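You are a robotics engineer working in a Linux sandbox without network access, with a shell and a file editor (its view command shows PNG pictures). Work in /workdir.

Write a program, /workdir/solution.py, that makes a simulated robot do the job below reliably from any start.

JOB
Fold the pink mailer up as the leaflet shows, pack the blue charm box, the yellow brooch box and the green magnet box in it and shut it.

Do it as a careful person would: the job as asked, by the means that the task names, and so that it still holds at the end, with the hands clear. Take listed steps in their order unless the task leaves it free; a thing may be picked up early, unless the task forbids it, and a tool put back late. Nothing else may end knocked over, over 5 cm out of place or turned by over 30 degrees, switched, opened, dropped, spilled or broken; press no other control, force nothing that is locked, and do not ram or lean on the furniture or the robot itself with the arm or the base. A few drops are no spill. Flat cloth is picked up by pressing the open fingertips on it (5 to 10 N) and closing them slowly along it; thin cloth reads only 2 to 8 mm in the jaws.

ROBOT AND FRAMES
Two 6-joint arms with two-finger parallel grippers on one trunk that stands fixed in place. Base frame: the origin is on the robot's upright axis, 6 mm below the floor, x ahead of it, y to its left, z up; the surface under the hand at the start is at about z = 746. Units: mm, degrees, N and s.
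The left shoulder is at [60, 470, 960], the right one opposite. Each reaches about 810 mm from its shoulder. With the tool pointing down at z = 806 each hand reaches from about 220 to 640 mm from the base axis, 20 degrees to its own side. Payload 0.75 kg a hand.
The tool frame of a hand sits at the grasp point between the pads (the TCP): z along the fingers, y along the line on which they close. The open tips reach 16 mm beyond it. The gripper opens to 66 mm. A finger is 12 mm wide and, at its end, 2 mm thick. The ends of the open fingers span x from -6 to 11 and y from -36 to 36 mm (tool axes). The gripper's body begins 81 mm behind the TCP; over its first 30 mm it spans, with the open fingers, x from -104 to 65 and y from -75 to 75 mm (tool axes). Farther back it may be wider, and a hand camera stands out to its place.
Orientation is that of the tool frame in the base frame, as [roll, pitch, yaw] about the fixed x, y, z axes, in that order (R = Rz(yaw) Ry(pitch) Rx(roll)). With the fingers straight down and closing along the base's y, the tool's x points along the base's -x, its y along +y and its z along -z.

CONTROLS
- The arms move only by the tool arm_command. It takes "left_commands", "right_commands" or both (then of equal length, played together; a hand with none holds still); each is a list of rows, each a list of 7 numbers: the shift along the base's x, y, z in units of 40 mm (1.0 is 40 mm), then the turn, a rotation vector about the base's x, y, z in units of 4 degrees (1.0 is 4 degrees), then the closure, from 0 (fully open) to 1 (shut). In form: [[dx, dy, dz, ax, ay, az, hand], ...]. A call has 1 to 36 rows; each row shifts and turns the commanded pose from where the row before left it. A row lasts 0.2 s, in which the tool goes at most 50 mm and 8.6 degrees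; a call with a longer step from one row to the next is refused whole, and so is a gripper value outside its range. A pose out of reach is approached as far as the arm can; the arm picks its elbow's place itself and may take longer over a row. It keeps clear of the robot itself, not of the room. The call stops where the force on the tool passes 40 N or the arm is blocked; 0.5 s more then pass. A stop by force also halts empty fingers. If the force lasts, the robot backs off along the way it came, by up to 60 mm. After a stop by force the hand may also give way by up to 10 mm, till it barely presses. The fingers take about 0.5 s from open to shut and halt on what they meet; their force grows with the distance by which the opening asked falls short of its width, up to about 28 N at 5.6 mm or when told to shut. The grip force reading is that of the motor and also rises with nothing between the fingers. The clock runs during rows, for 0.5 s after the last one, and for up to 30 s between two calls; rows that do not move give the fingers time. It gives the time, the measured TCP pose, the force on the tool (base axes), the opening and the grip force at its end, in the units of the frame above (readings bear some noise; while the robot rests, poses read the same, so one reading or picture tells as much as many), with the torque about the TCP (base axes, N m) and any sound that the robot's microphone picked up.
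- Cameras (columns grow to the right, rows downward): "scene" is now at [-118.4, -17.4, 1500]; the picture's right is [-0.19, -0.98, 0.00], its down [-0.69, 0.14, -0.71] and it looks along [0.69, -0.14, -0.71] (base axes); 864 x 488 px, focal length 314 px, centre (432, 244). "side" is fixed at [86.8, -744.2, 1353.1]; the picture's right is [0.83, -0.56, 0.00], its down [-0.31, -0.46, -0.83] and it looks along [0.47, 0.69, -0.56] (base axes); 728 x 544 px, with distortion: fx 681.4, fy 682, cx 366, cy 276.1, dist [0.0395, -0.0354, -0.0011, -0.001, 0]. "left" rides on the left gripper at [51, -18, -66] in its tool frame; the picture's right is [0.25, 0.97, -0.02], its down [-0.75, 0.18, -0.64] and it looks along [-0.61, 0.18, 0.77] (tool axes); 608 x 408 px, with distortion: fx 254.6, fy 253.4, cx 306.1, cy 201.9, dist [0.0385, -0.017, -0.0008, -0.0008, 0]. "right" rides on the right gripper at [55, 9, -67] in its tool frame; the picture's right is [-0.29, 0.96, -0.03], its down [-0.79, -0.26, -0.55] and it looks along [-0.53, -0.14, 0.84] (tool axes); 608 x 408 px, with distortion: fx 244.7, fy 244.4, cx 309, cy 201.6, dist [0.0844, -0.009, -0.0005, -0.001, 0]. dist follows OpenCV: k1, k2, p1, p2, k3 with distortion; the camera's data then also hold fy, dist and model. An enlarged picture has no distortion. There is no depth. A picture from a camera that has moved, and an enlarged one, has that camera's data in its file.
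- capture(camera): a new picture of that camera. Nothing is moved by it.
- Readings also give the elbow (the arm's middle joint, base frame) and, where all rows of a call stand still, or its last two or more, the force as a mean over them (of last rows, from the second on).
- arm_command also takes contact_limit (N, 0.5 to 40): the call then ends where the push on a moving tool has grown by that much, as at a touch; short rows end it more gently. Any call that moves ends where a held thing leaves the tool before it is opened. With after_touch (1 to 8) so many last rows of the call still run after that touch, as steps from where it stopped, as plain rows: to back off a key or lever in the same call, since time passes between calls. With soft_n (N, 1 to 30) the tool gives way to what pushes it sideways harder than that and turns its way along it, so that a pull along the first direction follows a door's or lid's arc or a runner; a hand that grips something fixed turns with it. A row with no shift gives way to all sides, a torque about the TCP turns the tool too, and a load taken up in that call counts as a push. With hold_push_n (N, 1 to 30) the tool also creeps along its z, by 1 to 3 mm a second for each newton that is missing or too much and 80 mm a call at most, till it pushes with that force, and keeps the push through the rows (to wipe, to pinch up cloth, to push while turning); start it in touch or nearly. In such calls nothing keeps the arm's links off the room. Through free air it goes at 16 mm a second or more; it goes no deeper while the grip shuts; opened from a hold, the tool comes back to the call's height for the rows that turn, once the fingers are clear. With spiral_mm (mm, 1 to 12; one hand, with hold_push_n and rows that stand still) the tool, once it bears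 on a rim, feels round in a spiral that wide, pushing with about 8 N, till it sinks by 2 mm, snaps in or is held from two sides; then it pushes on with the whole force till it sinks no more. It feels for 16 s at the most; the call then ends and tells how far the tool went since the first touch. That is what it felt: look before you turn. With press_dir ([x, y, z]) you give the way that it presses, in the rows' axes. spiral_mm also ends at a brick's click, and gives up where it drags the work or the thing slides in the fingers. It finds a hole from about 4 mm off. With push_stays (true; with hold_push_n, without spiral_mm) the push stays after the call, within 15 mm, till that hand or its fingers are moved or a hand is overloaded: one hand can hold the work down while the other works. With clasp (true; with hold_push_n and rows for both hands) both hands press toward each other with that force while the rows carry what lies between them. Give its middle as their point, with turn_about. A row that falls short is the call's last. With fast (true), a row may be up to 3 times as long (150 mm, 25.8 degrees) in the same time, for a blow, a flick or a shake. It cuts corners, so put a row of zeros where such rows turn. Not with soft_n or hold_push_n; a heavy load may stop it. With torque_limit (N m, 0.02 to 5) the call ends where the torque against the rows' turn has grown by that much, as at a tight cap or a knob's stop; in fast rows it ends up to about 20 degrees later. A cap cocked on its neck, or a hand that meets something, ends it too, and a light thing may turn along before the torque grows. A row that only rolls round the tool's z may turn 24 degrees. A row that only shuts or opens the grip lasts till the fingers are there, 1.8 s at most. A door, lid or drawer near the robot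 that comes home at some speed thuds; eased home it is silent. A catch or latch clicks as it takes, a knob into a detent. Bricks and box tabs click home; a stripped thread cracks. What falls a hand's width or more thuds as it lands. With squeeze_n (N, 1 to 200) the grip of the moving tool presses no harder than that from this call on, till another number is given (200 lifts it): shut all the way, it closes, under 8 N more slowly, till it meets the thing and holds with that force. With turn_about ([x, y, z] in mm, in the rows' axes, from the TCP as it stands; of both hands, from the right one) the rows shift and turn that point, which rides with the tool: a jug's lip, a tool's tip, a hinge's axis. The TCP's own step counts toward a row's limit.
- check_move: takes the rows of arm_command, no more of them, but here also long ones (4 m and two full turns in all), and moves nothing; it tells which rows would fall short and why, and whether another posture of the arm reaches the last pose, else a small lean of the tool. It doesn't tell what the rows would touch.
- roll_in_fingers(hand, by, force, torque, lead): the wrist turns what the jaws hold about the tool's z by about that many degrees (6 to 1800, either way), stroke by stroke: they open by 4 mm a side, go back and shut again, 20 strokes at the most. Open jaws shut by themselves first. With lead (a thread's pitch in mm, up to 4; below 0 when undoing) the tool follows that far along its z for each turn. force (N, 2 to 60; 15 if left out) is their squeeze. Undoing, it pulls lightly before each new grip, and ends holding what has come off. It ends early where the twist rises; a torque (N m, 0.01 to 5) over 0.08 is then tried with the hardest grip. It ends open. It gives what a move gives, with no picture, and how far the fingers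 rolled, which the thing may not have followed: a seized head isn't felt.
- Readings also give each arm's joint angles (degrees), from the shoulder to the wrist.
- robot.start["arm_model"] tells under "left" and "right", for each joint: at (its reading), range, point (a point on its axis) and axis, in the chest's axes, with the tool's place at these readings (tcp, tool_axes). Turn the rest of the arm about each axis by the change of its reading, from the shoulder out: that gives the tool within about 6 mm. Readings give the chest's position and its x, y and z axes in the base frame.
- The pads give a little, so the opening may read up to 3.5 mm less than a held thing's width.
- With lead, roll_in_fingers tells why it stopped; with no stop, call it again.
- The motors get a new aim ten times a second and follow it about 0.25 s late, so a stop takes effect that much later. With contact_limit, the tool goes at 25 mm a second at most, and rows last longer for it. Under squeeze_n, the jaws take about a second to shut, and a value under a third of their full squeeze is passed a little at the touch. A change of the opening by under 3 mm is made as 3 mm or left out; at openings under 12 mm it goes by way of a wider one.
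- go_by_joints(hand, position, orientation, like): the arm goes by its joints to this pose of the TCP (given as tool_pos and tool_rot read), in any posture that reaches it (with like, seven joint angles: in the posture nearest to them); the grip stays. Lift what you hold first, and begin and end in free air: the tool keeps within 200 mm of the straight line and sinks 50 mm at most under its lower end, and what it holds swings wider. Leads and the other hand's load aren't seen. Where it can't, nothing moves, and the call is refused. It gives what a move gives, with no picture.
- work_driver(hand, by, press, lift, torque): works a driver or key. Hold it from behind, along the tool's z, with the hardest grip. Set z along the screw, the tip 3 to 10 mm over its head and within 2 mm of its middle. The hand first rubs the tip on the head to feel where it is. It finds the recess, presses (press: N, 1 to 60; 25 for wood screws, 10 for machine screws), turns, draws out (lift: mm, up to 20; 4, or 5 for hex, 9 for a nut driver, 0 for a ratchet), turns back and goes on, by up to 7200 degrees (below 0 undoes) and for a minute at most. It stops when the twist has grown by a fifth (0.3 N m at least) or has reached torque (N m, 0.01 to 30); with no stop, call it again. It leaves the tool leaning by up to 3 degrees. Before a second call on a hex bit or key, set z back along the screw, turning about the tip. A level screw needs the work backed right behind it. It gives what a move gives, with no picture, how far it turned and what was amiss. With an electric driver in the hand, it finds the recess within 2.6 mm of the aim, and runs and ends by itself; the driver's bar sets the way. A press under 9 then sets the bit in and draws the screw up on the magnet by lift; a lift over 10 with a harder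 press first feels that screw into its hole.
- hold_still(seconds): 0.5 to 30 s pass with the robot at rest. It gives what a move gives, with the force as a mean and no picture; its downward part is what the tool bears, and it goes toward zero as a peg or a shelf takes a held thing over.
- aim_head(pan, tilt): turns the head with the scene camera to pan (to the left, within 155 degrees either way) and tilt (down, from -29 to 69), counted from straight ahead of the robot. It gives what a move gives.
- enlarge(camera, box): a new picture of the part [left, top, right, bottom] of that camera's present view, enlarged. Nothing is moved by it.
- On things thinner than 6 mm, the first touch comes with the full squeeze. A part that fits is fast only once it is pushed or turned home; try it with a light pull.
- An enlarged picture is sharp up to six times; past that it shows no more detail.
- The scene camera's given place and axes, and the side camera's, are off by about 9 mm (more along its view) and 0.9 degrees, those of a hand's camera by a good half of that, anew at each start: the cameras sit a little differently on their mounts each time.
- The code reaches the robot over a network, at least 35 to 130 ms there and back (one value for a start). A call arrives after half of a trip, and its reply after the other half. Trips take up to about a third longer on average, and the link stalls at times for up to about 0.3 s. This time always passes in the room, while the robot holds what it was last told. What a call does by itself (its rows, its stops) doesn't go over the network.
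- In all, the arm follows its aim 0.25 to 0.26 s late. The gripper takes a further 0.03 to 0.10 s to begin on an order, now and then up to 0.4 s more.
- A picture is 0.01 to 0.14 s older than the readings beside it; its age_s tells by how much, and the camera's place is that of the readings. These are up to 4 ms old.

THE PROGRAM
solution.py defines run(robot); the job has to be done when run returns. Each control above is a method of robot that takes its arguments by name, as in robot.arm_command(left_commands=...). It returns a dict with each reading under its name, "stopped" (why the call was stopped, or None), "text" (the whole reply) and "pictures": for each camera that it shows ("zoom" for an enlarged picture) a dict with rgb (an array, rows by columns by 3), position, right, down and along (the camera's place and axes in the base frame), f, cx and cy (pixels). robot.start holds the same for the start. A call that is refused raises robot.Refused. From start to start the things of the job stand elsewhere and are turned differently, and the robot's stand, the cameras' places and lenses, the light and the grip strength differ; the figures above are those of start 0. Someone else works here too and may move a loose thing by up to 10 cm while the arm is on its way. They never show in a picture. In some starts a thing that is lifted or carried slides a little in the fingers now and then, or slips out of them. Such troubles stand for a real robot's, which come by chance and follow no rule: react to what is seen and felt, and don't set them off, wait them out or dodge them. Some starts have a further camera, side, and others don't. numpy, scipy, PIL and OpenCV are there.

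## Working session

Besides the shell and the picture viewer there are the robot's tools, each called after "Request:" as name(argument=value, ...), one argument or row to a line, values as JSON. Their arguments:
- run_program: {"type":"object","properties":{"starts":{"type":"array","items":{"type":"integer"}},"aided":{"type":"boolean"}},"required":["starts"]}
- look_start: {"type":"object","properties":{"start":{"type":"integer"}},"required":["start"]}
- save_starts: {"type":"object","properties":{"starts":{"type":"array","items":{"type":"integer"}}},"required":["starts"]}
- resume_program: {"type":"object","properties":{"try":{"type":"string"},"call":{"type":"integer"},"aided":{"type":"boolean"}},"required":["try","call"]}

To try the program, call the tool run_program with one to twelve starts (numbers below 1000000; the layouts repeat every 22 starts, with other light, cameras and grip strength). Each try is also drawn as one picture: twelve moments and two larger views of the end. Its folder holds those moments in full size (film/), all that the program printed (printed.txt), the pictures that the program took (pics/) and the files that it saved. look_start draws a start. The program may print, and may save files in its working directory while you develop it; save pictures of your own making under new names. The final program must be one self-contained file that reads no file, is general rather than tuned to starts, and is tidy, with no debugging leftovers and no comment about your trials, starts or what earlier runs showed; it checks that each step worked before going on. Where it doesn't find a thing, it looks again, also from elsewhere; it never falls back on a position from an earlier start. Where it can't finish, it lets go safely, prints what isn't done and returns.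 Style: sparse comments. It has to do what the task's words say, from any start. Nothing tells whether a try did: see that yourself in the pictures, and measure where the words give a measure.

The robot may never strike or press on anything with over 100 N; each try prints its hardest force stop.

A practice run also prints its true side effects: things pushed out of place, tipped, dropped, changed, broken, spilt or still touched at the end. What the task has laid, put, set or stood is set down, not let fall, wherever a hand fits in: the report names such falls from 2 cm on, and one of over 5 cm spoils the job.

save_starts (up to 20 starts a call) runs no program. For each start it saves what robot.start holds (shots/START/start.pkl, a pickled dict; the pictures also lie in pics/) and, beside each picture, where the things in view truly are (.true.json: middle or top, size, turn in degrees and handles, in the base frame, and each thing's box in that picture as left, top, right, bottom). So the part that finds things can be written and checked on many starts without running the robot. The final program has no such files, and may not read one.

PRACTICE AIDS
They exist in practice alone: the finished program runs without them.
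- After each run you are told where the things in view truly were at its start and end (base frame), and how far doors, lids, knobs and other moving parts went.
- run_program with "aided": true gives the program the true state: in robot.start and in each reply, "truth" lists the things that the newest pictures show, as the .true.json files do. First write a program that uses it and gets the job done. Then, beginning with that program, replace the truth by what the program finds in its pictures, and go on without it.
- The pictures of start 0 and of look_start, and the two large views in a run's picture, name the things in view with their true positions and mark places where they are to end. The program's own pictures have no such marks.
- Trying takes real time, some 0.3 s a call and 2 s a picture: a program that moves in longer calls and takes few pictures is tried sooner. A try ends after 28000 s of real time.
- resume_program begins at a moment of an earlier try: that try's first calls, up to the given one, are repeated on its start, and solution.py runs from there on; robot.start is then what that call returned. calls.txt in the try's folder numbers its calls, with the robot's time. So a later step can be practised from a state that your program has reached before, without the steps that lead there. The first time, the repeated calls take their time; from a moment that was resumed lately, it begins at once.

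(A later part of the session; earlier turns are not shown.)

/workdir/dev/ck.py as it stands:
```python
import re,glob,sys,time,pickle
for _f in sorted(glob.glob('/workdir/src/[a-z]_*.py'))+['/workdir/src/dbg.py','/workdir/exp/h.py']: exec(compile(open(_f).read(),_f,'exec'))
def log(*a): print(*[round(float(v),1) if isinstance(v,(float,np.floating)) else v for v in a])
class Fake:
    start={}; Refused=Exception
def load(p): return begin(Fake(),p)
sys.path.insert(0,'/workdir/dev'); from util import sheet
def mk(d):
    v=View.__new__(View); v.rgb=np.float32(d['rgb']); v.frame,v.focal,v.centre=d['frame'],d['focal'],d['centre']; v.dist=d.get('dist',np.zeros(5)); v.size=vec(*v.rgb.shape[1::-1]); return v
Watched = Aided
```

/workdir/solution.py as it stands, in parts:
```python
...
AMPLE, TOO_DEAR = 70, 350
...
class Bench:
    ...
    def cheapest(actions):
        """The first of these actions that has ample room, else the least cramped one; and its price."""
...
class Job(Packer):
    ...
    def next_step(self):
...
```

```bash
cd /workdir; sed -n '/c452/,$p' runs/116_start116/log.txt | cut -c1-230 | head -90; diff <(sed -n '/^class Packer/,/^# ---.*the job/p' runs/116_start116/solution.py) <(sed -n '/^class Packer/,/^# ---.*the job/p' solution.py)
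```

```text
  c452 1210s/1679 (445,-140) y-166 lid=-50 tuck=62 Lw=90 Rw=89
> pack the green magnet box
   seen [-1.4  1.8  0. ] [67.1 43.5 18.1] [65.7 42.6 17.7]
   felt 2.39
   width 41.6 42.58 [-2.  -1.9 -2.7]
   boxes [ -40 -214   60   42] [ 7 48 -2 42] [-114 -183   -8   42]
  c473 1259s/1745 (446,-141) y-167 lid=-50 tuck=62 Lw=90 Rw=89
> pack the blue charm box
   seen [-2.4  0.4  0. ] [66.9 43.4 18. ] [65.5 42.5 17.6]
   felt 2.26
   width 43.5 42.49 [-1.2 -1.5 -3.5]
   boxes [ 10 -49   6  42] [ 7 48 -3 42] [-114 -184   -8   42]
  c494 1311s/1798 (446,-141) y-167 lid=-50 tuck=62 Lw=90 Rw=88
> hand the yellow brooch box over
   seen [ 1.5 -0.5  0. ] [66.9 43.4 18. ] [65.9 42.7 17.7]
   felt 0.73
   width 41.6 42.71 [-3.   3.9 -6. ]
   boxes [ 10 -48   6  42] [ 7 48 -3 42] [  40 -203   76   42]
  c515 1357s/1847 (446,-141) y-167 lid=-50 tuck=62 Lw=90 Rw=88
> set the blue charm box right, with 2 packed
  place arranging 18.55 [ 445.6 -140.6    0. ] -166.55
> set the blue charm box right, with 2 packed
   hold 15.55 [ 7 -5 23] [-1.2  0.9 -2.7]
   boxes [ 10 -49   6  42] [ 6 48 -3 42] [  40 -203   76   42]
  c524 1374s/1886 (446,-141) y-167 lid=-50 tuck=63 Lw=90 Rw=88
> hand the yellow brooch box over
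   boxes [ 10 -48   6  42] [ 7 49 -3 42] [  40 -202   77   42]
  c530 1388s/1909 (445,-140) y-167 lid=-50 tuck=63 Lw=90 Rw=88
> set the blue charm box right, with 2 packed
  place arranging 17.42 [ 444.6 -139.8    0. ] -166.8
> set the blue charm box right, with 2 packed
   hold 15.7 [ 0  2 23] [-2.2  3.  -4. ]
   boxes [ 11 -48   6  42] [ 7 49 -2 42] [  42 -202   77   42]
  c539 1405s/1940 (445,-140) y-167 lid=-50 tuck=63 Lw=91 Rw=87
> set the blue charm box right, with 2 packed
   travel short [10 11  0] 1 39
   boxes [  6 -50   3  42] [ 6 48 -2 42] [  41 -202   77   42]
  c549 1434s/1988 (445,-141) y-167 lid=-50 tuck=63 Lw=91 Rw=87
> hand the yellow brooch box over
   boxes [  5 -50   3  42] [ 6 48 -2 42] [  40 -202   77   42]
  c555 1447s/2006 (444,-140) y-167 lid=-50 tuck=63 Lw=90 Rw=87
> pack the yellow brooch box
TROUBLE the yellow brooch box has moved
   boxes [  5 -51   3  42] [ 6 48 -2 42] [  10 -208   76   42]
  c564 1462s/2024 (444,-140) y-167 lid=-50 tuck=62 Lw=90 Rw=87
> pack the yellow brooch box
> pack the yellow brooch box
   seen [-1.2  2.   0. ] [67.3 43.6 18.1] [65.9 42.7 17.7]
   felt 2.56
   width 41.6 42.73 [-3.3 -2.5 -4.6]
   boxes [  6 -52   4  42] [ 7 52 -4 42] [ 6  0  0 43]
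  c584 1506s/2068 (444,-139) y-167 lid=-50 tuck=62 Lw=90 Rw=88
> shut the lid
  place shutting 44.69 [ 420. -125.    0.] -150.0
   boxes [  7 -51   4  42] [ 8 53 -4 42] [ 7  0  0 43]
  c597 1530s/2099 (419,-125) y-150 lid=-50 tuck=61 Lw=88 Rw=89
  place shutting 19.17 [ 419.4 -125.5    0. ] -150.5
> shut the lid
   hold 13.96 [-2  4 25] [-3.4  2.5 -3.5]
  c605 1548s/2118 (419,-125) y-151 lid=-50 tuck=61 Lw=91 Rw=87 ag 0.91 0.83
> shut the lid
  c617 1600s/2200 (419,-125) y-150 lid=90 tuck=49 Lw=91 Rw=87
> press the lid home
  c628 1632s/2249 (419,-125) y-151 lid=90 tuck=49 Lw=91 Rw=87
30d29
<         log('   seen', seen.place[0] - item.place[0], seen.size, item.size)
33d31
<         log('   felt', error[2])
41,42d38
<         self.peek("gripped")
<         log('   width', arm.width, width, arm.pose[0] - pick(take).p)
49d44
<         self.peek("put")
53d47
<         self.peek("shoved")
70d63
<         self.peek("nudged")
```

```bash
cd /workdir/dev; python3 - <<'E' 2>&1 | tail -12
from ck import *
for c in ('c494','c549','c555'):
    j=load('116_start116/'+c); s=j.next_step()
    print(c,'| held',j.held,'| stage now:',j.stage and j.stage.name,'| step:',s.name,'/',s.stage.name,'| price',round(float(j.cheapest(s.actions)[1].cost),1),'limit',TOO_DEAR)
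E
cd /workdir; cmp solution.py final_v2.py && cmp solution.py runs/121_start150/solution.py && echo "solution.py is the file tested in run 121"; python3 -m py_compile solution.py && echo compiles; grep -nE "open\(|pickle|truth|\blog\(|peek|imwrite|\.save\(" solution.py; grep -nE "^(import|from) " solution.py
```

```text
c494 | held None | stage now: packing | step: hand the yellow brooch box over / packing | price 5.7 limit 350
c549 | held -1 | stage now: arranging | step: hand the yellow brooch box over / packing | price 384.2 limit 350
c555 | held None | stage now: arranging | step: pack the yellow brooch box / packing | price 14.1 limit 350
solution.py is the file tested in run 121
compiles
397:    return np.log(rgb + 12) @ np.float32([1, -2, 1])
519:        pixels, level = view.project(points - shifts[:, None], told), blur(np.log(grey + 10), 2 * step)
775:        level = np.log(view.rgb + 20)
1021:        gy, gx = np.gradient(np.log(blur(view.rgb, 0.7) + 20), axis=(0, 1))
1583:    return np.log(rgb + 12) @ np.float32([[1, 0], [-0.5, 0.866], [-0.5, -0.866]])
1635:                                           for image in (colour, np.log(rgb + 12))])
5:import re
6:from collections import Counter, namedtuple
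7:from contextlib import suppress
8:from copy import copy
10:import cv2
11:import numpy as np
12:from scipy.optimize import least_squares
13:from scipy.sparse.csgraph import dijkstra
14:from scipy.spatial import cKDTree
15:from scipy.spatial.transform import Rotation
```

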